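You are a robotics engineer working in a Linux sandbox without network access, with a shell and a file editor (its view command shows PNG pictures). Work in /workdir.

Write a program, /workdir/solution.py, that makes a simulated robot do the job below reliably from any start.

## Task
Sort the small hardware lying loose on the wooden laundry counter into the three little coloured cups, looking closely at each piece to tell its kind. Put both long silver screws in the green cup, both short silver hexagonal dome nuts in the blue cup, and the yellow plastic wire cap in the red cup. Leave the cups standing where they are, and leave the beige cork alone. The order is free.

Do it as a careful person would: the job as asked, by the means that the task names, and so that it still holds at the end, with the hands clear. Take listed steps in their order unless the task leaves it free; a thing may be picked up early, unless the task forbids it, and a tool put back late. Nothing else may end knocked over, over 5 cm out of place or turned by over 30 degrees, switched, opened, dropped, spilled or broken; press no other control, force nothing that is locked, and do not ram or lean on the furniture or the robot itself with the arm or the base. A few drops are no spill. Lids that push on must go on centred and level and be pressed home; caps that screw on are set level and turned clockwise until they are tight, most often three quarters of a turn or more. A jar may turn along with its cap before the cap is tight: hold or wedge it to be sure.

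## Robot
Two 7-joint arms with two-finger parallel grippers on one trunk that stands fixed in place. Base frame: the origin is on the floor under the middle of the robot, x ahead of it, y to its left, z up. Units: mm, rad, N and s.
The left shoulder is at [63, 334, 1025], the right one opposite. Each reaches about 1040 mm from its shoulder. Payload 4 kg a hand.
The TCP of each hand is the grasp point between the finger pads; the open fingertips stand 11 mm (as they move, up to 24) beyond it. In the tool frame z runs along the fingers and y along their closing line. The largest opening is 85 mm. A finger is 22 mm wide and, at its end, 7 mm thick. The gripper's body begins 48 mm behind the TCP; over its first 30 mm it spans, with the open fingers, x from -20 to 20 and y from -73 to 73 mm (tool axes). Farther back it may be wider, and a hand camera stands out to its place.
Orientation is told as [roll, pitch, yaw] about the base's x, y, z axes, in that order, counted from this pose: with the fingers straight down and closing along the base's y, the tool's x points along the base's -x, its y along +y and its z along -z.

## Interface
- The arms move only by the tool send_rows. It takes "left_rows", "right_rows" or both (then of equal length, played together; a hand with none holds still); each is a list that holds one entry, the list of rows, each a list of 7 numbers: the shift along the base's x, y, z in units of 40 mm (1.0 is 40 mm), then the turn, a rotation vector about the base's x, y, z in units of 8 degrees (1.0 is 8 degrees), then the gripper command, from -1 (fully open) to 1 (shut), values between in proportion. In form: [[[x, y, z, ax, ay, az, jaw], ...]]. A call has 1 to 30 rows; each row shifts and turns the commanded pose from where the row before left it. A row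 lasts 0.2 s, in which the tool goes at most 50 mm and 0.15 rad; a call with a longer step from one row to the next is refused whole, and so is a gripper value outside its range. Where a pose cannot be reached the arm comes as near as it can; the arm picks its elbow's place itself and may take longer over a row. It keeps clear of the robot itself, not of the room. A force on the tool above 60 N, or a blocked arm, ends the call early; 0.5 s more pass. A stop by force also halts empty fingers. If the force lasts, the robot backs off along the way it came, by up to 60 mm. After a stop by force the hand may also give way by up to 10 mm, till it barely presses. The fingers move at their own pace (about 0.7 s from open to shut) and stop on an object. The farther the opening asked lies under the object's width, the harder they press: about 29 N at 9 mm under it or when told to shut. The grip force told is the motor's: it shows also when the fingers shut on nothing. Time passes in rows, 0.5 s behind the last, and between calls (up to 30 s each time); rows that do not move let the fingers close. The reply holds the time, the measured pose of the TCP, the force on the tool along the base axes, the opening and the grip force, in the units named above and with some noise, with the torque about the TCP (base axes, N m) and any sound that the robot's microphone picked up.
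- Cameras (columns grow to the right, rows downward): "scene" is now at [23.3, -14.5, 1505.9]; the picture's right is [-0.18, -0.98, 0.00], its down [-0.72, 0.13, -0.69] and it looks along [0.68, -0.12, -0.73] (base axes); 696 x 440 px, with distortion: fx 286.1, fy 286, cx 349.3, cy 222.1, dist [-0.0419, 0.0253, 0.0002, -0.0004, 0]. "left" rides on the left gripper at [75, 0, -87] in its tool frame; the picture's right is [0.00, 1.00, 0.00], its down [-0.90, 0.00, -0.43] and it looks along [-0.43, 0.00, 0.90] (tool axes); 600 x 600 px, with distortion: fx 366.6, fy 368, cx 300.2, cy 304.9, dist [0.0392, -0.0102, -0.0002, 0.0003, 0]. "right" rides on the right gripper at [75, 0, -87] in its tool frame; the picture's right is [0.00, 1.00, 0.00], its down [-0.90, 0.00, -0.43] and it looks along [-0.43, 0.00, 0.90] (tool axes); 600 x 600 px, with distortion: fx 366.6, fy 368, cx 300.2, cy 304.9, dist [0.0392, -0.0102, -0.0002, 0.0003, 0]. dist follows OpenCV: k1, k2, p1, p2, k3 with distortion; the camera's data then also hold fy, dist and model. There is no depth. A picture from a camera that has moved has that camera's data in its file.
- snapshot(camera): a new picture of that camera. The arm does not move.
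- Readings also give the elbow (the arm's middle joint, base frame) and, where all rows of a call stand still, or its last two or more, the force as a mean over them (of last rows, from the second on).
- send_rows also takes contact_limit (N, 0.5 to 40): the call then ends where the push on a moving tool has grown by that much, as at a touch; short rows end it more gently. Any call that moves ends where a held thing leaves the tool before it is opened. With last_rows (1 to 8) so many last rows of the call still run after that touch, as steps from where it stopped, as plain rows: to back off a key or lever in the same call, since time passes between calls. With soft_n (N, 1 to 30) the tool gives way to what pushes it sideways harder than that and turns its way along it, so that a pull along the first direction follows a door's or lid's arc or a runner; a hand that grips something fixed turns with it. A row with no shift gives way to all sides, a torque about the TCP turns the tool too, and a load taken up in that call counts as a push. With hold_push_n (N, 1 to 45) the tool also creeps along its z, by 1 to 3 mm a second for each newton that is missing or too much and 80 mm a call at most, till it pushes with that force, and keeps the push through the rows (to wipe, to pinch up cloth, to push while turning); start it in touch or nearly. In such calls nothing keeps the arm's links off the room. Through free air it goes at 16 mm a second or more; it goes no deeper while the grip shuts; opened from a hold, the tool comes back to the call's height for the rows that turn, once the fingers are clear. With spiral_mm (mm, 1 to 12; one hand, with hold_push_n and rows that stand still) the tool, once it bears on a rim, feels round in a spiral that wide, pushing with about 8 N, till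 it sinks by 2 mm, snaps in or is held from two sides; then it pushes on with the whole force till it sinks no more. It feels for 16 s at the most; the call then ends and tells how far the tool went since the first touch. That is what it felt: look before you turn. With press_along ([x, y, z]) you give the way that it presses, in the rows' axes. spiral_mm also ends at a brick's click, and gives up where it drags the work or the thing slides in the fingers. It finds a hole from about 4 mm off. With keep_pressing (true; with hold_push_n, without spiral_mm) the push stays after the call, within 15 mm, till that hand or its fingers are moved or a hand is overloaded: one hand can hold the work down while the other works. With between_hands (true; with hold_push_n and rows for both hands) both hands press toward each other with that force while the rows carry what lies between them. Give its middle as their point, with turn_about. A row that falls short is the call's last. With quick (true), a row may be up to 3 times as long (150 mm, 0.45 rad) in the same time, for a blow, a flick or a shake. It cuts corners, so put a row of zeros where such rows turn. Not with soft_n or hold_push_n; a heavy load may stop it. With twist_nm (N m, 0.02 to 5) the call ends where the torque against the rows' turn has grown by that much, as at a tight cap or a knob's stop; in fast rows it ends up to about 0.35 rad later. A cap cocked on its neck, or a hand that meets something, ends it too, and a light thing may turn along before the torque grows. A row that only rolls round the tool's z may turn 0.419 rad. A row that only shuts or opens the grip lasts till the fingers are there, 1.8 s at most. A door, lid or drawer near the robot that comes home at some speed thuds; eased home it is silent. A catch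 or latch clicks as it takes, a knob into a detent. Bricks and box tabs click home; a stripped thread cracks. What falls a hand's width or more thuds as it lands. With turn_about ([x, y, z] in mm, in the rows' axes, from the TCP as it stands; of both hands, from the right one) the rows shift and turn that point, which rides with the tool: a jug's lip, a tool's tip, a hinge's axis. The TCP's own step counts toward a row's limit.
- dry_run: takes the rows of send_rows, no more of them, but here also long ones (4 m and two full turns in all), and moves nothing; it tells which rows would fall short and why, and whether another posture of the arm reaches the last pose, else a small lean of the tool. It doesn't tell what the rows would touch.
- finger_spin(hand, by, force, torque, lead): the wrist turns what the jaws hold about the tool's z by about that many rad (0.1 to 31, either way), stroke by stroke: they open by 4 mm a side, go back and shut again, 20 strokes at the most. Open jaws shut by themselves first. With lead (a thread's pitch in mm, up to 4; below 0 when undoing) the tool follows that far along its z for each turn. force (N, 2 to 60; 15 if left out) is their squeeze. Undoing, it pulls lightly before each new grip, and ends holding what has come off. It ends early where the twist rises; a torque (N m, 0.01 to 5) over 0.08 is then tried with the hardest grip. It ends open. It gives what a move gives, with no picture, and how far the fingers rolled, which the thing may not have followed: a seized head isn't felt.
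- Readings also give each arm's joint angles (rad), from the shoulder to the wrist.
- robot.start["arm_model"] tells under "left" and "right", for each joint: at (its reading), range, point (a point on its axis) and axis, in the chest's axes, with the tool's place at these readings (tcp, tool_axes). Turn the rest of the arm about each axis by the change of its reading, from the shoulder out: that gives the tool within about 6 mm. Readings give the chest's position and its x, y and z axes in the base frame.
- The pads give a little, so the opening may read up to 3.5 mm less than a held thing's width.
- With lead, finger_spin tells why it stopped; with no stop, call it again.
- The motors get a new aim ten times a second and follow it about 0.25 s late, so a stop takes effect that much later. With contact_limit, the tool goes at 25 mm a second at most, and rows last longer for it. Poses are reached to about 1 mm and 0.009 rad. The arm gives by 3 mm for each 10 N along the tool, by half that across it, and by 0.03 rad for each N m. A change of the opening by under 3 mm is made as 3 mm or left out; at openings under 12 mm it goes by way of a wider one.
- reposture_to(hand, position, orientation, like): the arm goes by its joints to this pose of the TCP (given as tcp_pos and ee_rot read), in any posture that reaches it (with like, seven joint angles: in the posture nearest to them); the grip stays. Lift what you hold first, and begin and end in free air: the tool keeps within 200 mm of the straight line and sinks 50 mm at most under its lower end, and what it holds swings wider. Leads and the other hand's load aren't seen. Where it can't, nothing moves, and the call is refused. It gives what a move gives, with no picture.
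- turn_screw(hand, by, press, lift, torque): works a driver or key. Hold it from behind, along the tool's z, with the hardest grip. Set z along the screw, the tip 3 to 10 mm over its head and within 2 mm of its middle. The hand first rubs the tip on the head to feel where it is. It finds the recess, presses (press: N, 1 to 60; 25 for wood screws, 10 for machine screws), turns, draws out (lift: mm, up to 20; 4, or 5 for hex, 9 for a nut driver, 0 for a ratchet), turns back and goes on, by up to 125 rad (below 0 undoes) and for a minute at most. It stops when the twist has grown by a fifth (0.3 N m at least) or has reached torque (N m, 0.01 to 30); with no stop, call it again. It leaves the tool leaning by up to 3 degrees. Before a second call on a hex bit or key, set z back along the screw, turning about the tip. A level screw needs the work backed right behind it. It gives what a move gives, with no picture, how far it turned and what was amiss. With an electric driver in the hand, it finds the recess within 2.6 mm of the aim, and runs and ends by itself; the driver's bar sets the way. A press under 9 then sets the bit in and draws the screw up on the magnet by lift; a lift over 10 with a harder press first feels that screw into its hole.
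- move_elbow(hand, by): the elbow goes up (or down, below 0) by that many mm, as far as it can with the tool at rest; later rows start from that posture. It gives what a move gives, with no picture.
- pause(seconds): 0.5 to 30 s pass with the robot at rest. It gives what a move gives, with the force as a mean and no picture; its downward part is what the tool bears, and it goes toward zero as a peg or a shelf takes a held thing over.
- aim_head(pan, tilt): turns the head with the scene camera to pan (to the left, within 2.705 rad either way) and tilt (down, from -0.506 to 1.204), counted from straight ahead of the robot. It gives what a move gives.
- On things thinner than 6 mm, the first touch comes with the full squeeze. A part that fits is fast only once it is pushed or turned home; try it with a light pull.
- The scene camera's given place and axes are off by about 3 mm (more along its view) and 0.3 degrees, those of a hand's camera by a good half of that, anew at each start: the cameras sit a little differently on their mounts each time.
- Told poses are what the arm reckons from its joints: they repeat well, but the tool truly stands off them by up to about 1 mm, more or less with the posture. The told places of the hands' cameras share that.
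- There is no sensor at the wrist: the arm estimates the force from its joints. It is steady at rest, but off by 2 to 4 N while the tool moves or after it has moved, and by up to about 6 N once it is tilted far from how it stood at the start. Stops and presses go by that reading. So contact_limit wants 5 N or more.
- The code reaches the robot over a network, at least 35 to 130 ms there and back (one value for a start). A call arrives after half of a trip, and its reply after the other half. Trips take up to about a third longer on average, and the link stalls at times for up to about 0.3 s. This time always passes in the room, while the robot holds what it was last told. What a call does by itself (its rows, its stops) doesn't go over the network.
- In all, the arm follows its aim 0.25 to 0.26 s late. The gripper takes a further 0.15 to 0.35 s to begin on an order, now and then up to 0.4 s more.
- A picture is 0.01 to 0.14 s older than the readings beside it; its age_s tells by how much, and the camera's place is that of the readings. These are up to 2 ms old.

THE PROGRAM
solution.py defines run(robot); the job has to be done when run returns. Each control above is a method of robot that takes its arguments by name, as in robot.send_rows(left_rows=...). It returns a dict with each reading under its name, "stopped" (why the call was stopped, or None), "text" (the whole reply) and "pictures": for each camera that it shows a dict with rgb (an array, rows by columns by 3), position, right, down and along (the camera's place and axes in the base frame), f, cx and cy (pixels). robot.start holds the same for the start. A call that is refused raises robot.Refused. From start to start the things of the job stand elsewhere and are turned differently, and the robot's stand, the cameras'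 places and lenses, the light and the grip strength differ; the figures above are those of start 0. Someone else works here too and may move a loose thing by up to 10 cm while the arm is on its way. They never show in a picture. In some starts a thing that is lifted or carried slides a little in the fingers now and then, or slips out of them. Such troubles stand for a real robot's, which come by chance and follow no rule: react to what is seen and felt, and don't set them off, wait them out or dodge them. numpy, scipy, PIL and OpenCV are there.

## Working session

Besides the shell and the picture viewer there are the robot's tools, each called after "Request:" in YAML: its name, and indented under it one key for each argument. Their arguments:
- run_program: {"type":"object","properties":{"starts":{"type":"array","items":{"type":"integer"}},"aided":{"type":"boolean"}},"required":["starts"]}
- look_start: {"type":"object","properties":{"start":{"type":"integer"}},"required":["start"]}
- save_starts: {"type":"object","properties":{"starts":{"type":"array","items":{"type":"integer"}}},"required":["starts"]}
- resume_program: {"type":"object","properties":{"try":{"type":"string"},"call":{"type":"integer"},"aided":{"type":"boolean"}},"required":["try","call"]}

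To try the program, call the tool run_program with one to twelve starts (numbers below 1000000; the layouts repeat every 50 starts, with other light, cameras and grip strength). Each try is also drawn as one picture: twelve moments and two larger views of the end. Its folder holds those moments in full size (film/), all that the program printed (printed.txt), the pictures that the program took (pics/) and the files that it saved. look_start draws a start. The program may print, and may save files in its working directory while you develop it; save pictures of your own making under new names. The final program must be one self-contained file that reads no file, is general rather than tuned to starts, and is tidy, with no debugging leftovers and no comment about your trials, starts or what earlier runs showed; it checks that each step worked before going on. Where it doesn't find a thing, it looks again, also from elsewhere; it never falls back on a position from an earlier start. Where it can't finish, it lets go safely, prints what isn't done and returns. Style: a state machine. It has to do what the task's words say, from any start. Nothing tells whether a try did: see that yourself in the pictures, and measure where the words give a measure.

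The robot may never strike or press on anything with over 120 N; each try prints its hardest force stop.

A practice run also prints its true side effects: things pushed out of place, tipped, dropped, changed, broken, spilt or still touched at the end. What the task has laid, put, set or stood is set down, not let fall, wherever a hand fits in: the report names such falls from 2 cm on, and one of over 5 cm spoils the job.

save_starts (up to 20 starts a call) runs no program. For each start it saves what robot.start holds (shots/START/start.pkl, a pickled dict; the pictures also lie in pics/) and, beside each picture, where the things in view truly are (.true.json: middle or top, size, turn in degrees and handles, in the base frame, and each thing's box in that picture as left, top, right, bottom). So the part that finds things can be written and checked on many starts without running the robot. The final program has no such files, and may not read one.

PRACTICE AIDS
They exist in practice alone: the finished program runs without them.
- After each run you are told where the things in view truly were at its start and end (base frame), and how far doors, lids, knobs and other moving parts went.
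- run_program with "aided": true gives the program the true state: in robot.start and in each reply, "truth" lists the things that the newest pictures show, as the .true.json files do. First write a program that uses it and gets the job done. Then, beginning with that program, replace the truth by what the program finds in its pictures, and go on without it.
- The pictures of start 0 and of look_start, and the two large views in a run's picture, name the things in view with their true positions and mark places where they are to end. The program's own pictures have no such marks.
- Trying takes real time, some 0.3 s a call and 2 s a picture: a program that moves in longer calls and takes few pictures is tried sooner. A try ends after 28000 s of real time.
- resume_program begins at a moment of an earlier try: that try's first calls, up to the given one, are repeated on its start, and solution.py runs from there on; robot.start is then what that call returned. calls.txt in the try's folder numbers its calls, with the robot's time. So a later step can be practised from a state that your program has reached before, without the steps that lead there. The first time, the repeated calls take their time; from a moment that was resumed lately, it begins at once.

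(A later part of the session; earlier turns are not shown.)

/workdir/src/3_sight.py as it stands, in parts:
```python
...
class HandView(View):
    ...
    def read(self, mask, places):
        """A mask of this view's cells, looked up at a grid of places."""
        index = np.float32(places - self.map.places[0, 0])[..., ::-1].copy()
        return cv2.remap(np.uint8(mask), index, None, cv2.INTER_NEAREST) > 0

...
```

```bash
cd /workdir && cat src/9_dev.py chk.py showlog.py build.sh; ls runs/013_start15 runs/013_start15/* | head -80; cat runs/013_start15/printed.txt | cut -c1-220
```

```text
class _Spy:
    def __init__(s, robot):
        s._r = robot; s.start = robot.start; s.Refused = robot.Refused; s.last = robot.start; s.n = 0; s.log = []; s.state = ""; s.T = {}
    def __getattr__(s, name):
        def call(**kw):
            r = getattr(s._r, name)(**kw); s.n += 1
            if "clock" in r: s.last = r
            if "truth" in r: s.T = r["truth"]
            if name == "snapshot":
                c = kw["camera"]
                s.log.append(dict(n=s.n, cam=c, pic=r["pictures"][c], truth=r.get("truth"), state=s.state,
                                  opening=s.last.get(c + "_gripper_width")))
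            if name in ("send_rows", "reposture_to", "move_elbow"):
                h = kw.get("hand") or ("left" if "left_rows" in kw else "right")
                print(f"  #{s.n} {name[:4]} t{r['clock']} {h[0]} {r[h+'_tcp_pos']} w{r[h+'_gripper_width']} F{r[h+'_force']} q{np.round(r[h+'_joint angles'],2).tolist()} el{np.round(r[h+'_elbow']).tolist()}", (r["stopped"] or "")[:110],
                      [l[:150] for l in r["text"].splitlines() if "short" in l or "sound" in l or "heard" in l] or "")
            return r
        return call


def run(robot):
    import pickle
    np.set_printoptions(suppress=True, linewidth=200)
    spy = _Spy(robot)
    job = Sorter(spy)
    def wrapstate(name, f):
        def g():
            spy.state = name
            print("STATE", name, spy.n, job.piece.name + str(job.piece.xy.round(1)) if job.piece else "")
            return f()
        return g
    for st in State:
        setattr(job, st.name.lower(), wrapstate(st.name, getattr(job, st.name.lower())))
    try:
        job.run()
    finally:
        for l in spy.log:
            l["pic"] = dict(l["pic"], rgb=cv2.imencode(".png", l["pic"]["rgb"])[1])
        pickle.dump(dict(log=spy.log, room=(job.room.low, job.room.high) if job.room else None), open("log.pkl", "wb"))
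        print("END" + " " * 3000)
from showlog import *
import glob,re,os
np.set_printoptions(suppress=True,linewidth=200,precision=1)
for run in sorted(glob.glob(sys.argv[1]),key=lambda r:(r[:8],int(r.split('start')[1]))):
    txt=open(run+'/printed.txt').read().splitlines()
    odd=[l[:170] for l in txt if not l.startswith((' ','STATE','END'))]
    stops=[re.sub(r' F\[.*el\[[^]]*\]','',l)[:190] for l in txt if l.startswith('  #') and not re.search(r'\] *$',l) and 'changed by as much' not in l]
    snd=[re.sub(r' F\[.*el\[[^]]*\]','',l)[:190] for l in txt if l.startswith('  #') and ('sound' in l or 'heard' in l)]
    falls=[float(re.findall(r'[-\d.]+',l.split('load')[1])[2]) for l in txt if l.startswith('   release')]
    st=[l.split()[1] for l in txt if l.startswith('STATE')]
    print('==',run[5:],'falls',falls,'tries',st.count('INSPECT_CUP'),'search',st.count('SEARCH'),'carry',st.count('CARRY'),'setdown',st.count('SET_DOWN'),'norefine',st.count('GRASP')-sum(l.startswith('   refine') for l in txt),'areas',[re.findall(r'[\d.]+',l)[0].split('.')[0] for l in txt if l.startswith('   area')])
    for l in odd+stops+snd:
        if not l.startswith('All five'): print('    ',l)
    if not any(l.startswith('All five') for l in odd): print('     NOT FINISHED')
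    if not os.path.exists(run+'/log.pkl'): continue
    d=pickle.load(open(run+'/log.pkl','rb'))
    known=[];ends={}
    for l in d['log']:
        T=[t for t in l['truth'] or [] if t['centre'][2]<1000]
        for t in T:
            if t['name'] in('muffin cup','cork') or t['name'].endswith(' can'):
                c=np.array(t['centre'])
                if not any(n==t['name'] and np.linalg.norm(c-k)<1.5 for n,k in known):
                    if sum(n==t['name'] for n,k in known)>=(3 if t['name']=='muffin cup' else 1): print('     moved',l['n'],l['state'],t['name'],c,t['tilt'],'by',min(np.linalg.norm(c-k) for n,k in known if n==t['name']).round())
                    known.append((t['name'],c))
        if l['state']=='CONFIRM':
            eye=np.array(l['pic']['position'][:2]);cups=[t for t in T if t['name']=='muffin cup']
            if cups:
                cup=min(cups,key=lambda t:np.linalg.norm(t['centre'][:2]-eye));c=np.array(cup['centre'])
                ins=[(t['name'].split()[1],int(np.linalg.norm(t['centre'][:2]-c[:2])),int(t['centre'][2]-900)) for t in T if t['name'] in('wood screw','cap nut','wire cap') and np.linalg.norm(t['centre'][:2]-c[:2])<33]
                if ins: ends[ins[0][0]]=ins
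    if ends: print('     in cups',list(ends.values()))
import pickle,cv2,numpy as np,sys
from mont import mont
def loadlog(run):
    d=pickle.load(open(run+'/log.pkl','rb'))
    for l in d['log']: l['pic']['rgb']=cv2.imdecode(l['pic']['rgb'],1)
    return d
if __name__=='__main__':
    d=loadlog(sys.argv[1]);st=sys.argv[2].split(',');ims=[]
    for l in d['log']:
        if l['state'] in st or str(l['n']) in st:
            im=l['pic']['rgb'][:,:,::-1].copy()
            if len(sys.argv)>3: im=im[130:430,150:450].copy()
            else: im=cv2.resize(im,None,fx=.6,fy=.6,interpolation=cv2.INTER_AREA)
            cv2.putText(im,f"{l['n']} {l['state']}",(3,15),0,0.5,(255,255,255),1);ims.append(im)
    cv2.imwrite('v/a.png',mont(ims,5))
cd /workdir/src
cat 1_head.py <(printf '\n\n') 2_arms.py 3_sight.py 4_room.py 5_job.py 9_dev.py | cat -s > /dev/null
python3 - "$1" <<'P'
import sys,re
final=sys.argv[1]=='final'
parts=[open(f).read().strip('\n') for f in ['1_head.py','2_arms.py','3_sight.py','4_room.py','5_job.py']+([] if final else ['9_dev.py'])]
s='\n\n\n'.join(parts)+'\n'
if final: s=''.join(l for l in s.splitlines(True) if not l.rstrip().endswith('# DEV'))
open('../solution.py','w').write(s)
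P
cd ..; python3 -c "import solution"; wc -l solution.py
runs/013_start15/calls.txt
runs/013_start15/film.png
runs/013_start15/log.pkl
runs/013_start15/printed.txt
runs/013_start15/solution.py

runs/013_start15:
calls.txt
film
film.png
log.pkl
pics
printed.txt
solution.py

runs/013_start15/film:
00_0s.png
01_22s.png
02_46s.png
03_68s.png
04_93s.png
05_122s.png
06_159s.png
07_198s.png
08_255s.png
09_305s.png
10_382s.png
11_456s.png

runs/013_start15/pics:
000_left.json
000_left.png
000_right.json
000_right.png
000_scene.json
000_scene.png
006_scene.json
006_scene.png
008_right.json
008_right.png
011_right.json
011_right.png
013_right.json
013_right.png
016_right.json
016_right.png
018_right.json
018_right.png
021_right.json
021_right.png
026_left.json
026_left.png
029_left.json
029_left.png
034_right.json
034_right.png
037_right.json
037_right.png
041_right.json
041_right.png
051_right.json
051_right.png
054_right.json
054_right.png
058_right.json
058_right.png
061_right.json
061_right.png
064_right.json
064_right.png
066_right.json
066_right.png
070_right.json
070_right.png
080_right.json
080_right.png
084_right.json
084_right.png
087_right.json
087_right.png
STATE PREPARE 0 
  #1 repo t7.3 l [310.0, 399.8, 1214.5] w85.3 F[0.9, -0.2, 0.4] q[-0.24, -0.11, 0.03, 1.42, 0.0, 1.83, 0.27] el[16.0, 325.0, 1443.0]  
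  #2 repo t15.2 r [309.6, -350.1, 1213.7] w85.3 F[-0.3, 0.3, 0.2] q[-0.04, -0.13, 0.04, 1.44, 0.0, 1.83, 0.08] el[5.0, -333.0, 1442.0]  
STATE SURVEY 4 
  #5 send t19.4 r [478.0, -473.6, 1069.2] w85.3 F[-0.3, -1.6, 1.7] q[-0.28, 0.23, 0.02, 1.53, 0.07, 1.26, 0.28] el[150.0, -361.0, 1435.0]  
  #7 send t21.9 r [723.1, -463.3, 1068.2] w85.3 F[-2.1, -0.4, 0.9] q[-0.22, 0.76, -0.0, 0.68, -0.04, 1.46, 0.22] el[343.0, -400.0, 1329.0]  
  #9 send t24.2 r [728.0, -255.7, 1067.3] w85.3 F[-1.3, 1.7, 1.3] q[0.14, 0.69, 0.02, 0.84, 0.03, 1.31, -0.12] el[325.0, -299.0, 1350.0]  
  #11 send t27.4 r [493.0, -254.9, 1069.1] w85.3 F[-1.1, 0.7, 1.8] q[0.19, 0.13, -0.01, 1.67, 0.05, 1.08, -0.22] el[116.0, -325.0, 1442.0]  
  #13 send t29.8 r [493.4, -46.9, 1068.1] w85.3 F[-2.3, -1.5, 0.1] q[0.58, 0.36, -0.13, 1.38, 0.22, 1.23, -0.76] el[186.0, -253.0, 1419.0]  
  #15 send t32.7 r [733.5, -47.6, 1067.0] w85.3 F[-1.5, 0.7, 0.6] q[0.44, 0.9, -0.07, 0.44, 0.21, 1.49, -0.46] el[360.0, -194.0, 1287.0]  
  #17 send t36.6 r [456.0, -278.9, 1194.1] w85.3 F[-0.9, 2.0, 0.9] q[0.06, 0.14, -0.09, 1.24, 0.02, 1.66, -0.14] el[118.0, -332.0, 1442.0]  
  #18 repo t38.2 r [309.6, -350.3, 1213.8] w85.3 F[-1.3, -0.1, 0.0] q[-0.06, -0.13, 0.02, 1.44, 0.0, 1.83, 0.09] el[6.0, -332.0, 1442.0]  
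  #19 send t42.6 l [723.1, 162.5, 1069.0] w85.3 F[-0.7, -0.7, -0.7] q[0.2, 0.81, -0.27, 0.62, 0.28, 1.5, -0.35] el[358.0, 277.0, 1317.0]  
  #21 send t45.5 l [492.4, 161.8, 1068.9] w85.3 F[0.0, -0.6, -1.1] q[0.18, 0.22, -0.32, 1.58, 0.21, 1.14, -0.56] el[151.0, 319.0, 1436.0]  
STATE CHOOSE 22 
STATE INSPECT_CUP 22 nut[517.6 -62.9]
   plan nut left [521.05 -64.91 900.    -0.53   0.     0.  ] 0.0 5.4
   plan nut right [521.08 -60.91 900.     0.51   0.     0.  ] 0.0 3.9
  #23 send t50.3 l [458.9, 149.5, 1192.4] w85.3 F[1.0, -0.4, -0.6] q[0.23, 0.27, -0.33, 1.09, 0.14, 1.71, -0.52] el[168.0, 311.0, 1431.0]  
  #24 repo t53.5 l [309.9, 400.3, 1214.2] w85.3 F[0.9, -0.6, 0.1] q[-0.27, -0.11, 0.01, 1.42, 0.0, 1.83, 0.28] el[15.0, 323.0, 1443.0]  
  #25 send t56.5 r [644.2, -72.2, 1068.3] w85.3 F[-1.6, 0.2, 2.4] q[0.4, 0.66, -0.15, 0.88, 0.22, 1.4, -0.53] el[300.0, -233.0, 1357.0]  
   contents Contents(area=0.0, middle=array([0., 0.]))
STATE INSPECT_PIECE 26 nut[517.6 -62.9]
  #27 send t59.4 r [465.9, -64.0, 1068.9] w85.3 F[-2.8, 0.1, 0.9] q[0.55, 0.28, -0.18, 1.49, 0.23, 1.18, -0.78] el[162.0, -275.0, 1429.0]  
STATE APPROACH 28 nut[517.3 -63.2]
   plan nut left [520.8  -65.18 900.    -0.53   0.     0.  ] 0.0 5.4
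   plan nut right [520.82 -61.18 900.     0.52   0.     0.  ] 0.0 3.9
  #29 send t63.4 r [521.3, -60.8, 1068.2] w31.3 F[-0.1, 0.4, -1.3] q[0.39, 0.57, -0.28, 1.03, 0.15, 1.56, -0.11] el[271.0, -250.0, 1380.0]  
  #30 send t68.1 r [520.3, -61.1, 967.1] w31.3 F[0.1, 1.9, 0.8] q[0.38, 0.61, -0.27, 1.28, 0.16, 1.27, -0.13] el[286.0, -247.0, 1370.0]  
   refine [1.1 1.7] [0.6 0.2]
STATE GRASP 31 nut[518.4 -61.5]
  #32 send t69.5 r [522.2, -59.2, 957.1] w31.3 F[0.5, 2.2, 0.9] q[0.38, 0.62, -0.26, 1.3, 0.16, 1.25, -0.14] el[289.0, -244.0, 1367.0]  
  #33 send t71.3 r [521.8, -60.5, 927.8] w31.3 F[-0.5, 1.5, 0.9] q[0.37, 0.65, -0.26, 1.36, 0.17, 1.16, -0.13] el[297.0, -244.0, 1362.0]  
  #34 send t73.3 r [521.6, -59.7, 923.7] w31.3 F[-1.2, 0.2, 1.6] q[0.38, 0.65, -0.26, 1.36, 0.17, 1.15, -0.14] el[298.0, -241.0, 1360.0] stopped in row 7 (right hand): the force on the tool changed by as much as was aske
   touch [-0.2  -0.21 -0.3   0.    0.   -0.  ]
  #35 send t74.1 r [521.4, -59.5, 925.8] w31.3 F[-1.1, 0.0, 0.2] q[0.38, 0.65, -0.26, 1.36, 0.17, 1.15, -0.14] el[297.0, -241.0, 1361.0]  
  #36 send t75.3 r [521.4, -59.5, 925.7] w15.1 F[-1.2, 0.1, 0.3] q[0.38, 0.65, -0.26, 1.36, 0.17, 1.15, -0.14] el[297.0, -241.0, 1361.0]  
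  #37 send t76.6 r [520.9, -59.6, 968.6] w15.1 F[-1.2, 0.7, -0.5] q[0.38, 0.61, -0.26, 1.28, 0.16, 1.26, -0.13] el[284.0, -246.0, 1371.0]  
STATE CARRY 37 nut[518.4 -61.5]
  #38 send t79.5 r [696.0, -74.7, 969.3] w15.1 F[-0.8, 0.7, 1.5] q[0.34, 0.98, -0.19, 0.54, 0.16, 1.55, -0.05] el[392.0, -220.0, 1259.0]  
   cup [0.5 1.6] 0.61 cost 2.7
STATE RELEASE 39 nut[518.4 -61.5]
  #40 send t80.7 r [694.7, -72.5, 969.0] w15.1 F[0.0, -0.5, 1.4] q[0.34, 0.98, -0.19, 0.56, 0.16, 1.54, -0.06] el[390.0, -221.0, 1262.0]  
  #41 send t82.4 r [695.2, -72.3, 945.6] w15.1 F[-1.2, 0.0, 1.3] q[0.33, 0.98, -0.19, 0.63, 0.16, 1.46, -0.06] el[391.0, -223.0, 1262.0]  
   release [696.95 -71.59 921.51   0.38   0.07   0.03] [0.05 0.1  0.17 0.   0.   0.  ] load [-1.4  1.  15.7]
  #43 send t84.0 r [695.3, -72.3, 945.5] w19.1 F[-1.3, 0.0, 1.1] q[0.33, 0.98, -0.19, 0.63, 0.16, 1.46, -0.06] el[391.0, -223.0, 1262.0]  
  #44 send t85.1 r [694.9, -71.5, 969.8] w19.1 F[-0.4, 0.2, -0.5] q[0.34, 0.98, -0.18, 0.54, 0.16, 1.55, -0.05] el[391.0, -218.0, 1260.0]  
STATE CONFIRM 45 nut[518.4 -61.5]
  #46 send t87.7 r [666.8, -83.7, 1068.5] w19.1 F[-2.0, 0.7, 0.4] q[0.35, 0.91, -0.18, 0.37, 0.15, 1.79, -0.04] el[373.0, -220.0, 1284.0]  
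  #47 send t89.3 r [643.7, -73.6, 1068.0] w85.3 F[-2.0, -1.9, -0.1] q[0.43, 0.65, -0.09, 0.9, 0.18, 1.37, -0.51] el[294.0, -230.0, 1360.0]  
   area 238.0 before 0.0
STATE CHOOSE 48 nut[518.4 -61.5]
STATE INSPECT_CUP 48 cap[567.1 -69.5]
   plan cap left [567.08 -69.48 900.    -0.05   0.     0.  ] 0.2 1.9
   plan cap right [567.08 -69.48 900.    -0.05   0.     0.  ] 0.1 2.3
  #49 send t93.1 r [575.2, 103.6, 1069.1] w85.3 F[-1.2, -0.6, -0.2] q[0.76, 0.82, -0.05, 0.57, 0.22, 1.58, -0.78] el[286.0, -121.0, 1312.0]  
   contents Contents(area=0.0, middle=array([0., 0.]))
STATE INSPECT_PIECE 50 cap[567.1 -69.5]
  #51 send t96.5 r [516.5, -68.9, 1067.9] w85.3 F[-2.9, -0.2, 0.4] q[0.52, 0.37, -0.11, 1.36, 0.2, 1.21, -0.68] el[194.0, -259.0, 1417.0]  
STATE APPROACH 52 cap[568.1 -70. ]
   plan cap left [568.1  -70.04 900.    -0.6    0.     0.  ] 0.0 1.9
   plan cap right [568.1  -70.04 900.     0.44   0.     0.  ] 0.0 2.3
  #53 send t102.3 r [567.7, -69.9, 1068.3] w28.7 F[-1.3, 0.0, -0.5] q[0.39, 0.67, -0.21, 0.84, 0.13, 1.65, -0.1] el[304.0, -237.0, 1355.0]  
  #54 send t107.0 r [567.2, -70.8, 967.9] w28.7 F[-1.9, -0.2, 0.4] q[0.37, 0.69, -0.2, 1.13, 0.14, 1.34, -0.12] el[311.0, -238.0, 1350.0]  
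   refine [-1.4  0.6] [0.6 0.2]
STATE GRASP 55 cap[566.7 -69.4]
  #56 send t108.4 r [566.7, -69.2, 955.9] w28.7 F[-1.0, -0.7, 0.7] q[0.37, 0.7, -0.21, 1.16, 0.13, 1.3, -0.12] el[313.0, -238.0, 1348.0]  
  #57 send t110.2 r [567.1, -68.9, 928.3] w28.7 F[1.0, 1.7, 0.1] q[0.37, 0.73, -0.2, 1.19, 0.14, 1.25, -0.13] el[322.0, -234.0, 1340.0]  
  #58 send t112.3 r [567.0, -69.2, 923.7] w28.7 F[-0.5, 0.9, 0.5] q[0.37, 0.73, -0.2, 1.21, 0.14, 1.22, -0.13] el[322.0, -233.0, 1340.0] stopped in row 7 (right hand): the force on the tool changed by as much as was aske
   touch [ 0.31  0.14 -0.3  -0.    0.   -0.  ]
  #59 send t113.2 r [567.1, -69.2, 926.0] w28.7 F[-0.5, 1.7, -1.2] q[0.38, 0.72, -0.2, 1.2, 0.14, 1.23, -0.13] el[321.0, -233.0, 1341.0]  
  #60 send t114.4 r [567.1, -69.3, 926.0] w12.8 F[-0.5, 1.8, -1.2] q[0.38, 0.72, -0.2, 1.2, 0.14, 1.23, -0.13] el[321.0, -233.0, 1341.0]  
  #61 send t115.6 r [566.6, -68.9, 969.1] w12.8 F[-1.2, -0.8, -0.3] q[0.38, 0.69, -0.2, 1.12, 0.13, 1.34, -0.12] el[311.0, -237.0, 1350.0]  
STATE CARRY 61 cap[566.7 -69.4]
  #62 send t118.6 r [627.6, 104.0, 970.1] w12.8 F[-0.7, 0.2, -1.1] q[0.6, 1.0, -0.21, 0.51, 0.18, 1.48, -0.05] el[354.0, -134.0, 1253.0]  
   cup [0.2 1. ] 0.61 cost 1.9
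STATE RELEASE 63 cap[566.7 -69.4]
  #64 send t119.8 r [627.2, 106.4, 970.2] w12.8 F[-0.8, 1.4, -1.0] q[0.61, 1.0, -0.21, 0.5, 0.18, 1.48, -0.05] el[354.0, -132.0, 1251.0]  
  #65 send t121.6 r [627.3, 105.1, 943.5] w12.8 F[-1.2, 0.9, 1.7] q[0.6, 1.0, -0.21, 0.6, 0.18, 1.39, -0.06] el[355.0, -136.0, 1254.0]  
   release [630.43 108.02 919.51   0.65   0.13   0.1 ] [-0.12 -0.56  0.3   0.   -0.    0.  ] load [ 2.5  2.3 13.6]
  #67 send t123.5 r [627.0, 105.4, 943.4] w17.7 F[-0.8, 0.9, 1.4] q[0.6, 1.0, -0.21, 0.6, 0.18, 1.39, -0.07] el[355.0, -136.0, 1254.0]  
  #68 send t124.7 r [627.5, 105.6, 969.7] w17.7 F[-1.8, 0.9, 0.6] q[0.61, 1.0, -0.21, 0.5, 0.18, 1.48, -0.05] el[354.0, -133.0, 1252.0]  
< truncated lines 263-375 >
....1, 1064.9] w85.3 F[0.2, -2.3, -0.8] q[0.64, 1.0, -0.22, 0.37, 0.44, 1.19, -0.74] el[349.0, 124.0, 1251.0]  
   contents Contents(area=199.5, middle=array([-0.61152882,  0.51503759]))
STATE INSPECT_PIECE 144 screw[773.  -76.1]
  #145 send t256.9 l [712.7, -32.3, 1066.6] w85.3 F[-0.1, 0.6, -1.4] q[0.56, 0.94, -0.22, 0.39, 0.41, 1.49, -0.62] el[351.0, 156.0, 1273.0]  
STATE APPROACH 146 screw[771.9 -78.6]
   plan screw left [773.86 -84.26 905.66  -1.24   0.18  -0.51] 12.9 6.2
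   plan screw right [773.2  -82.37 903.58   1.9    0.19   0.07] 9.8 4.5
  #147 send t261.6 l [458.2, 150.1, 1193.4] w85.3 F[0.7, 0.0, -0.7] q[0.22, 0.27, -0.35, 1.1, 0.15, 1.71, -0.53] el[167.0, 312.0, 1431.0]  
  #148 repo t265.5 l [309.8, 399.7, 1213.6] w85.3 F[0.6, -0.1, -0.7] q[-0.28, -0.11, -0.01, 1.42, 0.0, 1.83, 0.28] el[16.0, 323.0, 1443.0]  
  #149 send t270.7 r [712.2, -103.7, 1068.1] w21.5 F[-3.0, -0.8, 1.7] q[0.25, 0.9, -0.39, 0.44, 0.34, 1.63, 1.48] el[379.0, -254.0, 1288.0]  
  #150 send t275.8 r [759.9, -87.5, 969.8] w21.5 F[-0.9, -0.6, -0.7] q[0.27, 1.08, -0.37, 0.36, 0.34, 1.52, 1.51] el[419.0, -235.0, 1224.0]  
   refine [0.5 2.5] [ 0.6 -0.2]
STATE GRASP 151 screw[772.4 -76.1]
  #152 send t277.5 r [762.9, -83.5, 960.5] w21.5 F[-2.4, -0.5, -0.9] q[0.28, 1.1, -0.37, 0.35, 0.34, 1.51, 1.5] el[421.0, -232.0, 1217.0]  
  #153 send t280.1 r [768.7, -80.3, 931.4] w21.5 F[-1.6, 1.1, 0.1] q[0.28, 1.13, -0.36, 0.39, 0.34, 1.45, 1.49] el[426.0, -232.0, 1208.0]  
  #154 send t282.3 r [768.6, -81.0, 926.7] w21.5 F[-2.4, 0.1, 1.4] q[0.27, 1.12, -0.36, 0.41, 0.34, 1.44, 1.48] el[426.0, -233.0, 1208.0] stopped in row 8 (right hand): the force on the tool changed by as much as was ask
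   touch [-0.57  0.43 -0.4  -0.01  0.   -0.  ]
  #155 send t283.1 r [768.8, -80.8, 926.7] w21.5 F[-2.0, 0.2, 0.8] q[0.27, 1.12, -0.36, 0.41, 0.34, 1.43, 1.48] el[426.0, -233.0, 1209.0]  
  #156 send t284.6 r [769.0, -80.6, 929.1] w0.0 F[-1.4, -1.0, 3.5] q[0.27, 1.12, -0.36, 0.4, 0.34, 1.44, 1.48] el[426.0, -233.0, 1209.0]  
  #157 send t285.8 r [768.8, -80.7, 926.8] w22.0 F[-1.6, -0.6, 0.9] q[0.28, 1.13, -0.36, 0.4, 0.35, 1.44, 1.48] el[426.0, -231.0, 1207.0]  
grasp: the fingers missed the screw
STATE RECOVER 157 screw[772.4 -76.1]
  #158 send t287.3 r [714.3, -100.4, 1068.9] w22.0 F[-2.5, -0.2, -1.1] q[0.27, 0.92, -0.37, 0.38, 0.32, 1.66, 1.49] el[383.0, -246.0, 1281.0]  
  #159 send t291.0 r [457.3, -279.2, 1193.2] w22.0 F[-0.8, -0.9, 1.3] q[0.07, 0.15, -0.08, 1.23, 0.03, 1.66, -0.14] el[122.0, -331.0, 1441.0]  
  #160 repo t292.5 r [309.2, -349.8, 1214.2] w22.0 F[-2.1, 0.6, 0.1] q[-0.06, -0.13, 0.02, 1.44, 0.0, 1.83, 0.08] el[6.0, -332.0, 1442.0]  
STATE CHOOSE 160 screw[772.4 -76.1]
STATE INSPECT_CUP 160 screw[772.4 -76.1]
   plan screw left [773.64 -79.91 905.66  -1.25   0.17  -0.51] 13.3 6.8
   plan screw right [773.01 -78.01 905.75   1.89   0.2    0.19] 20.8 3.8
  #161 send t298.0 l [748.7, -140.3, 1066.0] w85.3 F[0.3, -0.6, -1.8] q[0.63, 1.0, -0.23, 0.39, 0.45, 1.18, -0.74] el[348.0, 126.0, 1254.0]  
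   contents Contents(area=199.25, middle=array([-0.47051443,  0.76411543]))
STATE INSPECT_PIECE 162 screw[772.4 -76.1]
  #163 send t300.3 l [736.1, -129.4, 1064.0] w85.3 F[-1.1, -1.0, -2.0] q[0.67, 1.0, -0.19, 0.37, 0.49, 1.26, -0.76] el[340.0, 114.0, 1253.0]  
STATE APPROACH 164 screw[780.8 -75.3]
   plan screw left [781.92 -81.23 907.36  -1.38   0.2   -0.51] 12.7 6.0
   plan screw right [780.4  -73.38 906.14   1.76   0.15   0.27] 13.8 2.7
  #165 send t305.4 l [458.1, 149.2, 1192.9] w85.3 F[1.2, 0.1, -0.8] q[0.23, 0.26, -0.34, 1.1, 0.14, 1.7, -0.52] el[166.0, 311.0, 1432.0]  
  #166 repo t308.5 l [310.3, 399.9, 1213.9] w85.3 F[-0.2, -0.4, 0.2] q[-0.27, -0.11, 0.0, 1.42, 0.0, 1.83, 0.28] el[16.0, 323.0, 1443.0]  
  #167 send t313.2 r [726.1, -86.1, 1066.6] w22.0 F[-1.9, 0.0, -0.2] q[0.18, 0.97, -0.43, 0.33, 0.16, 1.64, 1.39] el[400.0, -272.0, 1266.0]  
  #168 send t318.0 r [770.4, -92.9, 973.4] w22.0 F[-1.3, -2.4, 0.9] q[0.16, 1.1, -0.42, 0.36, 0.16, 1.49, 1.44] el[429.0, -276.0, 1219.0]  
   refine [0.2 2.5] [ 0.6 -0.2]
STATE GRASP 169 screw[781.  -72.9]
  #170 send t319.5 r [772.3, -86.4, 961.5] w22.0 F[-1.3, -0.6, 1.9] q[0.17, 1.11, -0.42, 0.36, 0.16, 1.46, 1.45] el[431.0, -273.0, 1214.0]  
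  #171 send t321.4 r [776.4, -78.8, 932.3] w22.0 F[-1.6, -0.5, 1.0] q[0.17, 1.13, -0.41, 0.41, 0.16, 1.4, 1.44] el[435.0, -270.0, 1205.0]  
  #172 send t323.7 r [776.2, -78.5, 928.7] w22.0 F[-2.0, -0.8, 1.6] q[0.17, 1.13, -0.41, 0.42, 0.16, 1.39, 1.44] el[436.0, -271.0, 1205.0] stopped in row 8 (right hand): the force on the tool changed by as much as was as
   touch [-0.83 -1.12 -0.27 -0.    0.    0.  ]
  #173 send t324.5 r [776.4, -78.4, 928.7] w22.0 F[-1.6, -0.5, 1.0] q[0.17, 1.13, -0.41, 0.42, 0.16, 1.39, 1.44] el[436.0, -271.0, 1205.0]  
  #174 send t325.9 r [776.6, -78.3, 929.6] w0.0 F[-1.2, 0.4, 3.1] q[0.17, 1.13, -0.41, 0.42, 0.16, 1.39, 1.44] el[435.0, -271.0, 1206.0]  
  #175 send t327.1 r [776.6, -78.6, 928.5] w22.0 F[-0.3, 1.2, 1.6] q[0.17, 1.14, -0.41, 0.41, 0.16, 1.39, 1.45] el[436.0, -271.0, 1204.0]  
grasp: the fingers missed the screw
STATE RECOVER 175 screw[781.  -72.9]
  #176 send t329.5 r [724.4, -105.5, 1067.5] w22.0 F[-1.1, 2.4, -0.1] q[0.14, 0.92, -0.43, 0.42, 0.14, 1.6, 1.41] el[392.0, -289.0, 1280.0]  
  #177 send t333.1 r [456.5, -279.6, 1193.4] w22.0 F[-0.9, -0.1, 1.2] q[0.04, 0.14, -0.11, 1.24, 0.03, 1.66, -0.15] el[120.0, -333.0, 1441.0]  
  #178 repo t334.6 r [309.4, -350.4, 1213.9] w22.0 F[-0.4, -0.2, 0.5] q[-0.09, -0.13, -0.0, 1.44, -0.0, 1.82, 0.09] el[4.0, -330.0, 1442.0]  
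STATE CHOOSE 178 screw[781.  -72.9]
STATE INSPECT_CUP 178 screw[781.  -72.9]
   plan screw left [782.13 -78.77 907.36  -1.38   0.2   -0.51] 12.6 5.8
   plan screw right [780.23 -68.95 906.75  -1.38   0.14   0.33] 14.9 5.0
  #179 send t340.7 l [749.4, -139.2, 1064.6] w85.3 F[-0.3, -1.7, -2.8] q[0.63, 1.0, -0.22, 0.39, 0.44, 1.18, -0.75] el[348.0, 126.0, 1254.0]  
   contents Contents(area=201.0, middle=array([-0.47263682,  0.76554726]))
STATE INSPECT_PIECE 180 screw[781.  -72.9]
  #181 send t342.6 l [737.2, -136.6, 1065.0] w85.3 F[-0.7, -0.4, -2.3] q[0.63, 0.99, -0.24, 0.38, 0.42, 1.23, -0.73] el[348.0, 129.0, 1257.0]  
STATE APPROACH 182 screw[791.3 -74. ]
   plan screw left [790.94 -79.95 909.83  -1.63   0.22  -0.55] 21.3 6.0
   plan screw right [791.53 -69.97 906.49  -1.63   0.17   0.35] 8.3 4.7
  #183 send t347.7 l [458.3, 149.3, 1194.0] w85.3 F[0.2, 0.0, 0.0] q[0.2, 0.26, -0.37, 1.1, 0.14, 1.7, -0.52] el[167.0, 314.0, 1431.0]  
  #184 repo t350.9 l [310.7, 399.5, 1213.8] w85.3 F[1.1, -0.4, -0.8] q[-0.3, -0.11, -0.02, 1.42, -0.0, 1.83, 0.28] el[15.0, 322.0, 1443.0]  
  #185 send t355.3 r [741.4, -106.3, 1067.2] w22.0 F[-2.7, 0.7, 0.1] q[0.2, 0.93, 0.08, 0.39, -0.38, 1.6, -1.84] el[393.0, -269.0, 1275.0]  
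  #186 send t360.1 r [780.0, -94.3, 971.7] w22.0 F[-1.4, 0.1, 1.8] q[0.2, 1.06, 0.07, 0.42, -0.38, 1.43, -1.8] el[421.0, -261.0, 1229.0]  
   refine [0.8 3.6] [0.6 0. ]
STATE GRASP 187 screw[792.1 -70.4]
  #188 send t362.4 r [782.4, -87.6, 962.6] w22.0 F[-1.1, -0.2, 1.2] q[0.22, 1.06, 0.07, 0.44, -0.38, 1.4, -1.8] el[421.0, -257.0, 1228.0]  
  #189 send t364.4 r [786.5, -75.2, 932.3] w22.0 F[-0.7, 0.1, 1.5] q[0.23, 1.11, 0.07, 0.44, -0.38, 1.36, -1.79] el[429.0, -250.0, 1211.0]  
  #190 send t366.8 r [787.2, -74.6, 928.6] w22.0 F[-1.8, -0.3, 2.6] q[0.23, 1.12, 0.07, 0.43, -0.38, 1.36, -1.79] el[430.0, -250.0, 1208.0] stopped in row 8 (right hand): the force on the tool changed by as much as was a
   touch [-1.21  0.05 -0.08  0.01 -0.    0.  ]
  #191 send t367.6 r [787.5, -74.6, 928.6] w22.0 F[-1.4, -0.2, 1.9] q[0.23, 1.12, 0.07, 0.43, -0.38, 1.36, -1.79] el[430.0, -250.0, 1208.0]  
  #192 send t369.0 r [787.7, -74.6, 930.8] w0.0 F[-1.8, 0.3, 5.0] q[0.23, 1.12, 0.07, 0.43, -0.38, 1.36, -1.79] el[430.0, -250.0, 1209.0]  
  #193 send t370.4 r [787.9, -74.7, 928.7] w22.0 F[-1.7, 0.2, 2.4] q[0.23, 1.12, 0.07, 0.44, -0.38, 1.35, -1.79] el[429.0, -250.0, 1210.0]  
grasp: the fingers missed the screw
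STATE RECOVER 193 screw[792.1 -70.4]
  #194 send t372.0 r [743.0, -101.6, 1067.1] w22.0 F[0.0, 0.1, 0.7] q[0.2, 0.94, 0.07, 0.37, -0.37, 1.6, -1.85] el[394.0, -266.0, 1273.0]  
  #195 send t375.6 r [457.6, -280.2, 1193.8] w22.0 F[-1.1, -1.0, 0.5] q[0.05, 0.15, -0.1, 1.22, 0.03, 1.67, -0.15] el[124.0, -332.0, 1441.0]  
  #196 repo t377.3 r [309.7, -350.3, 1214.3] w22.0 F[-1.3, 1.4, 0.5] q[-0.08, -0.13, 0.0, 1.44, 0.0, 1.83, 0.09] el[6.0, -331.0, 1442.0]  
STATE CHOOSE 196 screw[792.1 -70.4]
STATE INSPECT_CUP 196 screw[792.1 -70.4]
   plan screw left [792.   -72.36 909.31  -1.61   0.23  -0.49] 25.2 6.5
   plan screw right [792.22 -66.37 906.49   1.53   0.16   0.35] 11.4 2.8
  #197 send t381.7 r [766.0, -162.6, 1068.5] w84.7 F[-0.9, 0.4, 0.0] q[0.25, 0.92, -0.07, 0.38, 0.14, 1.56, -0.27] el[386.0, -252.0, 1279.0]  
   contents Contents(area=211.5, middle=array([0.13947991, 1.51300236]))
STATE INSPECT_PIECE 198 screw[792.1 -70.4]
  #199 send t384.0 r [726.3, -27.3, 1067.4] w85.3 F[-1.2, 0.2, 0.8] q[0.49, 0.91, -0.02, 0.42, 0.18, 1.51, -0.48] el[356.0, -178.0, 1282.0]  
STATE APPROACH 200 screw[801.5 -73.2]
   plan screw right [802.18 -69.24 906.49   1.4    0.21   0.33] 7.2 2.8
  #201 send t388.7 r [749.9, -105.0, 1066.6] w22.0 F[-1.0, 1.1, -0.8] q[0.12, 0.94, -0.39, 0.41, 0.07, 1.52, 1.1] el[397.0, -294.0, 1274.0]  
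  #202 send t393.4 r [788.1, -91.4, 971.7] w22.0 F[-1.7, -0.6, 2.0] q[0.14, 1.08, -0.38, 0.42, 0.07, 1.38, 1.13] el[428.0, -285.0, 1225.0]  
   refine [-0.5  0.4] [ 0.6 -0.2]
STATE GRASP 203 screw[801.  -72.8]
  #204 send t394.9 r [789.2, -88.1, 961.7] w22.0 F[-1.3, 0.1, 1.1] q[0.14, 1.09, -0.38, 0.43, 0.08, 1.36, 1.13] el[429.0, -284.0, 1222.0]  
  #205 send t397.0 r [796.4, -77.6, 933.1] w22.0 F[-3.3, 1.0, 1.8] q[0.15, 1.13, -0.37, 0.43, 0.08, 1.31, 1.13] el[436.0, -277.0, 1206.0]  
  #206 send t399.3 r [796.2, -77.9, 928.5] w22.0 F[-3.8, 0.4, 3.6] q[0.15, 1.13, -0.37, 0.44, 0.08, 1.3, 1.13] el[436.0, -278.0, 1206.0] stopped in row 8 (right hand): the force on the tool changed by as much as was aske
   touch [-0.64 -1.37 -0.2   0.   -0.    0.  ]
  #207 send t400.1 r [796.3, -77.8, 928.5] w22.0 F[-3.4, 0.6, 2.9] q[0.15, 1.13, -0.37, 0.44, 0.08, 1.3, 1.13] el[436.0, -278.0, 1206.0]  
  #208 send t401.4 r [796.2, -77.9, 930.9] w0.0 F[-2.7, 0.4, 3.3] q[0.15, 1.12, -0.37, 0.47, 0.08, 1.28, 1.13] el[434.0, -280.0, 1211.0]  
  #209 send t402.6 r [796.3, -77.4, 928.3] w21.5 F[-1.0, 1.8, 0.9] q[0.15, 1.13, -0.37, 0.46, 0.08, 1.28, 1.13] el[435.0, -279.0, 1208.0]  
grasp: the fingers missed the screw
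STATE RECOVER 209 screw[801.  -72.8]
  #210 send t404.2 r [750.1, -103.7, 1067.4] w22.0 F[-1.3, -1.3, -0.3] q[0.12, 0.93, -0.38, 0.43, 0.06, 1.51, 1.1] el[395.0, -294.0, 1278.0]  
  #211 send t407.4 r [457.4, -280.3, 1194.7] w22.0 F[-1.5, -0.2, -1.6] q[0.04, 0.14, -0.11, 1.23, 0.03, 1.66, -0.14] el[120.0, -333.0, 1441.0]  
  #212 repo t409.1 r [309.5, -350.3, 1214.5] w22.0 F[-1.2, 0.2, 2.2] q[-0.09, -0.13, -0.01, 1.44, 0.0, 1.83, 0.09] el[5.0, -330.0, 1442.0]  
STATE CHOOSE 212 screw[801.  -72.8]
STATE INSPECT_CUP 212 screw[801.  -72.8]
   plan screw left [801.6  -68.81 911.12  -1.73   0.2   -0.64] 48.8 7.5
   plan screw right [801.6  -68.81 906.49   1.41   0.21   0.33] 11.3 2.8
  #213 send t413.5 r [765.5, -162.1, 1067.2] w85.3 F[-1.1, 0.3, 0.3] q[0.25, 0.93, -0.08, 0.37, 0.14, 1.56, -0.27] el[387.0, -252.0, 1278.0]  
   contents Contents(area=211.0, middle=array([0.04739336, 1.20556872]))
STATE INSPECT_PIECE 214 screw[801.  -72.8]
  #215 send t415.9 r [740.9, -31.2, 1067.5] w85.3 F[-1.5, -1.4, 0.1] q[0.48, 0.9, -0.02, 0.46, 0.21, 1.44, -0.49] el[354.0, -181.0, 1286.0]  
STATE APPROACH 216 screw[811.3 -75. ]
   plan screw right [813.36 -69.38 906.22   1.22   0.24   0.36] 10.0 2.7
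  #217 send t421.0 r [762.6, -82.8, 1067.7] w22.0 F[-0.7, 0.6, -0.6] q[0.15, 0.98, -0.39, 0.34, 0.05, 1.51, 0.92] el[404.0, -284.0, 1262.0]  
  #218 send t425.8 r [796.2, -94.9, 970.6] w22.0 F[-2.4, -0.2, 1.9] q[0.11, 1.07, -0.39, 0.47, 0.04, 1.31, 0.97] el[426.0, -297.0, 1229.0]  
   refine [-0.2 -0. ] [ 0.6 -0.2]
STATE GRASP 219 screw[811.1 -75.1]
  #220 send t428.0 r [800.3, -90.6, 961.5] w22.0 F[-2.1, 0.9, 1.0] q[0.12, 1.08, -0.38, 0.48, 0.05, 1.28, 0.96] el[427.0, -292.0, 1226.0]  
  #221 send t430.1 r [806.1, -79.5, 930.5] w22.0 F[-2.1, 2.0, 0.6] q[0.13, 1.13, -0.38, 0.45, 0.05, 1.26, 0.97] el[437.0, -285.0, 1206.0]  
  #222 send t432.2 r [806.3, -78.9, 927.8] w22.0 F[-1.5, 1.3, 2.8] q[0.13, 1.13, -0.38, 0.46, 0.05, 1.25, 0.97] el[438.0, -285.0, 1205.0] stopped in row 8 (right hand): the force on the tool changed by as much as was ask
   touch [-1.47 -1.06 -0.23 -0.   -0.    0.  ]
  #223 send t433.0 r [806.3, -78.9, 927.9] w22.0 F[-1.7, 1.3, 2.1] q[0.13, 1.13, -0.38, 0.46, 0.05, 1.25, 0.97] el[438.0, -285.0, 1205.0]  
  #224 send t434.5 r [806.4, -78.9, 927.8] w4.9 F[-1.3, 1.5, 1.5] q[0.13, 1.13, -0.38, 0.46, 0.05, 1.25, 0.97] el[438.0, -285.0, 1205.0]  
  #225 send t435.9 r [795.8, -95.7, 971.6] w4.9 F[-1.2, -1.0, -0.3] q[0.11, 1.07, -0.38, 0.46, 0.04, 1.32, 0.97] el[426.0, -296.0, 1229.0]  
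STATE CARRY 225 screw[811.1 -75.1]
  #226 send t440.4 r [820.5, -161.0, 971.0] w4.9 F[-1.8, -1.0, 1.6] q[0.2, 0.92, -0.05, 0.74, 0.06, 1.04, -0.02] el[389.0, -269.0, 1280.0]  
   cup [-0.4  0.6] 0.61 cost 2.6
STATE RELEASE 227 screw[811.1 -75.1]
  #228 send t441.7 r [819.4, -161.2, 971.1] w4.9 F[-0.3, -1.0, 1.5] q[0.2, 0.91, -0.05, 0.76, 0.05, 1.03, -0.02] el[387.0, -270.0, 1282.0]  
  #229 send t444.4 r [820.4, -160.6, 944.2] w4.9 F[-0.9, -1.3, -0.3] q[0.2, 0.93, -0.05, 0.81, 0.05, 0.96, -0.03] el[391.0, -269.0, 1277.0]  
   release [ 830.01 -158.36  922.07    0.22    0.43    0.1 ] [ 0.43 -0.    0.44 -0.    0.    0.  ] load [ 0.3  0.2 11.8]
  #231 send t446.1 r [820.9, -159.4, 944.6] w12.8 F[-1.4, -1.6, 0.7] q[0.2, 0.94, -0.06, 0.79, 0.05, 0.98, -0.03] el[393.0, -268.0, 1274.0]  
  #232 send t447.3 r [819.7, -161.7, 970.8] w12.8 F[-1.1, -1.4, -0.1] q[0.19, 0.91, -0.06, 0.76, 0.05, 1.02, -0.01] el[387.0, -271.0, 1282.0]  
STATE CONFIRM 233 screw[811.1 -75.1]
  #234 send t449.8 r [717.1, -162.8, 1066.6] w12.8 F[-1.0, -0.7, -0.6] q[0.22, 0.58, -0.06, 1.08, 0.06, 1.03, -0.06] el[287.0, -285.0, 1376.0]  
  #235 send t451.3 r [766.1, -163.5, 1067.8] w85.3 F[-1.1, -0.6, -0.5] q[0.27, 0.92, 0.03, 0.37, 0.06, 1.57, -0.25] el[386.0, -245.0, 1278.0]  
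   area 302.0 before 211.0
STATE CHOOSE 236 screw[811.1 -75.1]
STATE FINISH 236 screw[811.1 -75.1]
  #237 send t454.7 r [456.9, -279.9, 1194.4] w85.3 F[-1.3, 1.4, 0.5] q[0.13, 0.14, 0.0, 1.24, 0.01, 1.66, -0.13] el[119.0, -328.0, 1441.0]  
  #238 repo t456.3 r [310.2, -349.7, 1214.3] w85.3 F[0.0, -1.2, 1.0] q[-0.1, -0.13, -0.01, 1.44, -0.0, 1.83, 0.09] el[7.0, -330.0, 1442.0]  
All five pieces are in their cups.
END                                                                                                                                                                                                                         
```

```bash
cd /workdir && cat tr.py | head -30; ls shots | tr '\n' ' '; ls shots/3 shots/3/pics; python3 - <<'P'
import json,glob,numpy as np
f=sorted(glob.glob('shots/3/pics/*scene.true.json'))[0]
print(open(f).read()[:1500])
P
```

```text
import json,pickle,sys,glob
def truth(s):
    T={}
    for c in ['scene','left','right']:
        for t in json.load(open(f'shots/{s}/pics/000_{c}.true.json'))['things']:
            T[(t['name'],tuple(t['centre']))]=t
    return list(T.values())
if __name__=='__main__':
  for s in range(30):
    d=pickle.load(open(f'shots/{s}/start.pkl','rb'))
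    print('==',s,d['left_tcp_pos'],d['left_ee_rot'],d['right_tcp_pos'],d['right_ee_rot'],d['head pan, tilt'],d['chest position'])
    for t in sorted(truth(s),key=lambda t:t['name']):
        if 'drawer' in t['name'] or t['centre'][2]>1100: continue
        print('   ',t['name'],t['centre'],t.get('size'),t.get('yaw'),t.get('tilt'))
0 1 10 11 12 13 14 15 16 17 18 19 2 20 21 22 23 24 25 26 27 28 29 3 4 5 6 7 8 9 shots/3:
pics
start.pkl

shots/3/pics:
000_left.json
000_left.png
000_left.true.json
000_right.json
000_right.png
000_right.true.json
000_scene.json
000_scene.png
000_scene.true.json
{"time_s": 0.0, "things": [{"name": "wood screw", "centre": [527.0, -230.0, 903.0], "size": [9.0, 37.0, 9.0], "yaw": -101.0, "tilt": 4, "foot_top_z": [898.0, 909.0], "box": [324, 279, 329, 290]}, {"name": "muffin cup", "centre": [807.0, -361.0, 916.0], "size": [66.0, 57.0, 31.0], "yaw": -15.0, "tilt": 0, "foot_top_z": [900.0, 931.0], "box": [320, 210, 338, 217]}, {"name": "wood screw", "centre": [474.0, 5.0, 903.0], "size": [9.0, 37.0, 9.0], "yaw": 63.0, "tilt": 4, "foot_top_z": [898.0, 909.0], "box": [243, 326, 251, 341]}, {"name": "cap nut", "centre": [718.0, -420.0, 906.0], "size": [16.0, 18.0, 13.0], "yaw": -120.0, "tilt": 0, "foot_top_z": [900.0, 913.0]}, {"name": "muffin cup", "centre": [823.0, -157.0, 916.0], "size": [66.0, 57.0, 31.0], "yaw": 170.0, "tilt": 0, "foot_top_z": [900.0, 931.0], "box": [263, 223, 283, 239]}, {"name": "cap nut", "centre": [794.0, 50.0, 906.0], "size": [16.0, 18.0, 13.0], "yaw": 18.0, "tilt": 0, "foot_top_z": [900.0, 913.0], "box": [211, 255, 216, 260]}, {"name": "wire cap", "centre": [710.0, -150.0, 911.0], "size": [14.0, 14.0, 22.0], "yaw": -66.0, "tilt": 0, "foot_top_z": [900.0, 922.0], "box": [279, 249, 284, 257]}, {"name": "muffin cup", "centre":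 [624.0, -91.0, 916.0], "size": [66.0, 57.0, 31.0], "yaw": -80.0, "tilt": 0, "foot_top_z": [900.0, 931.0], "box": [257, 264, 280, 285]}, {"name": "cork", "centre": [725.0, 180.0, 915.0], "size": [22.0, 22.0, 30.0], "yaw": 90.0, "tilt": 0, "foot_top_z": [900.0, 930.0], "box": [161, 280, 172, 291]}
```

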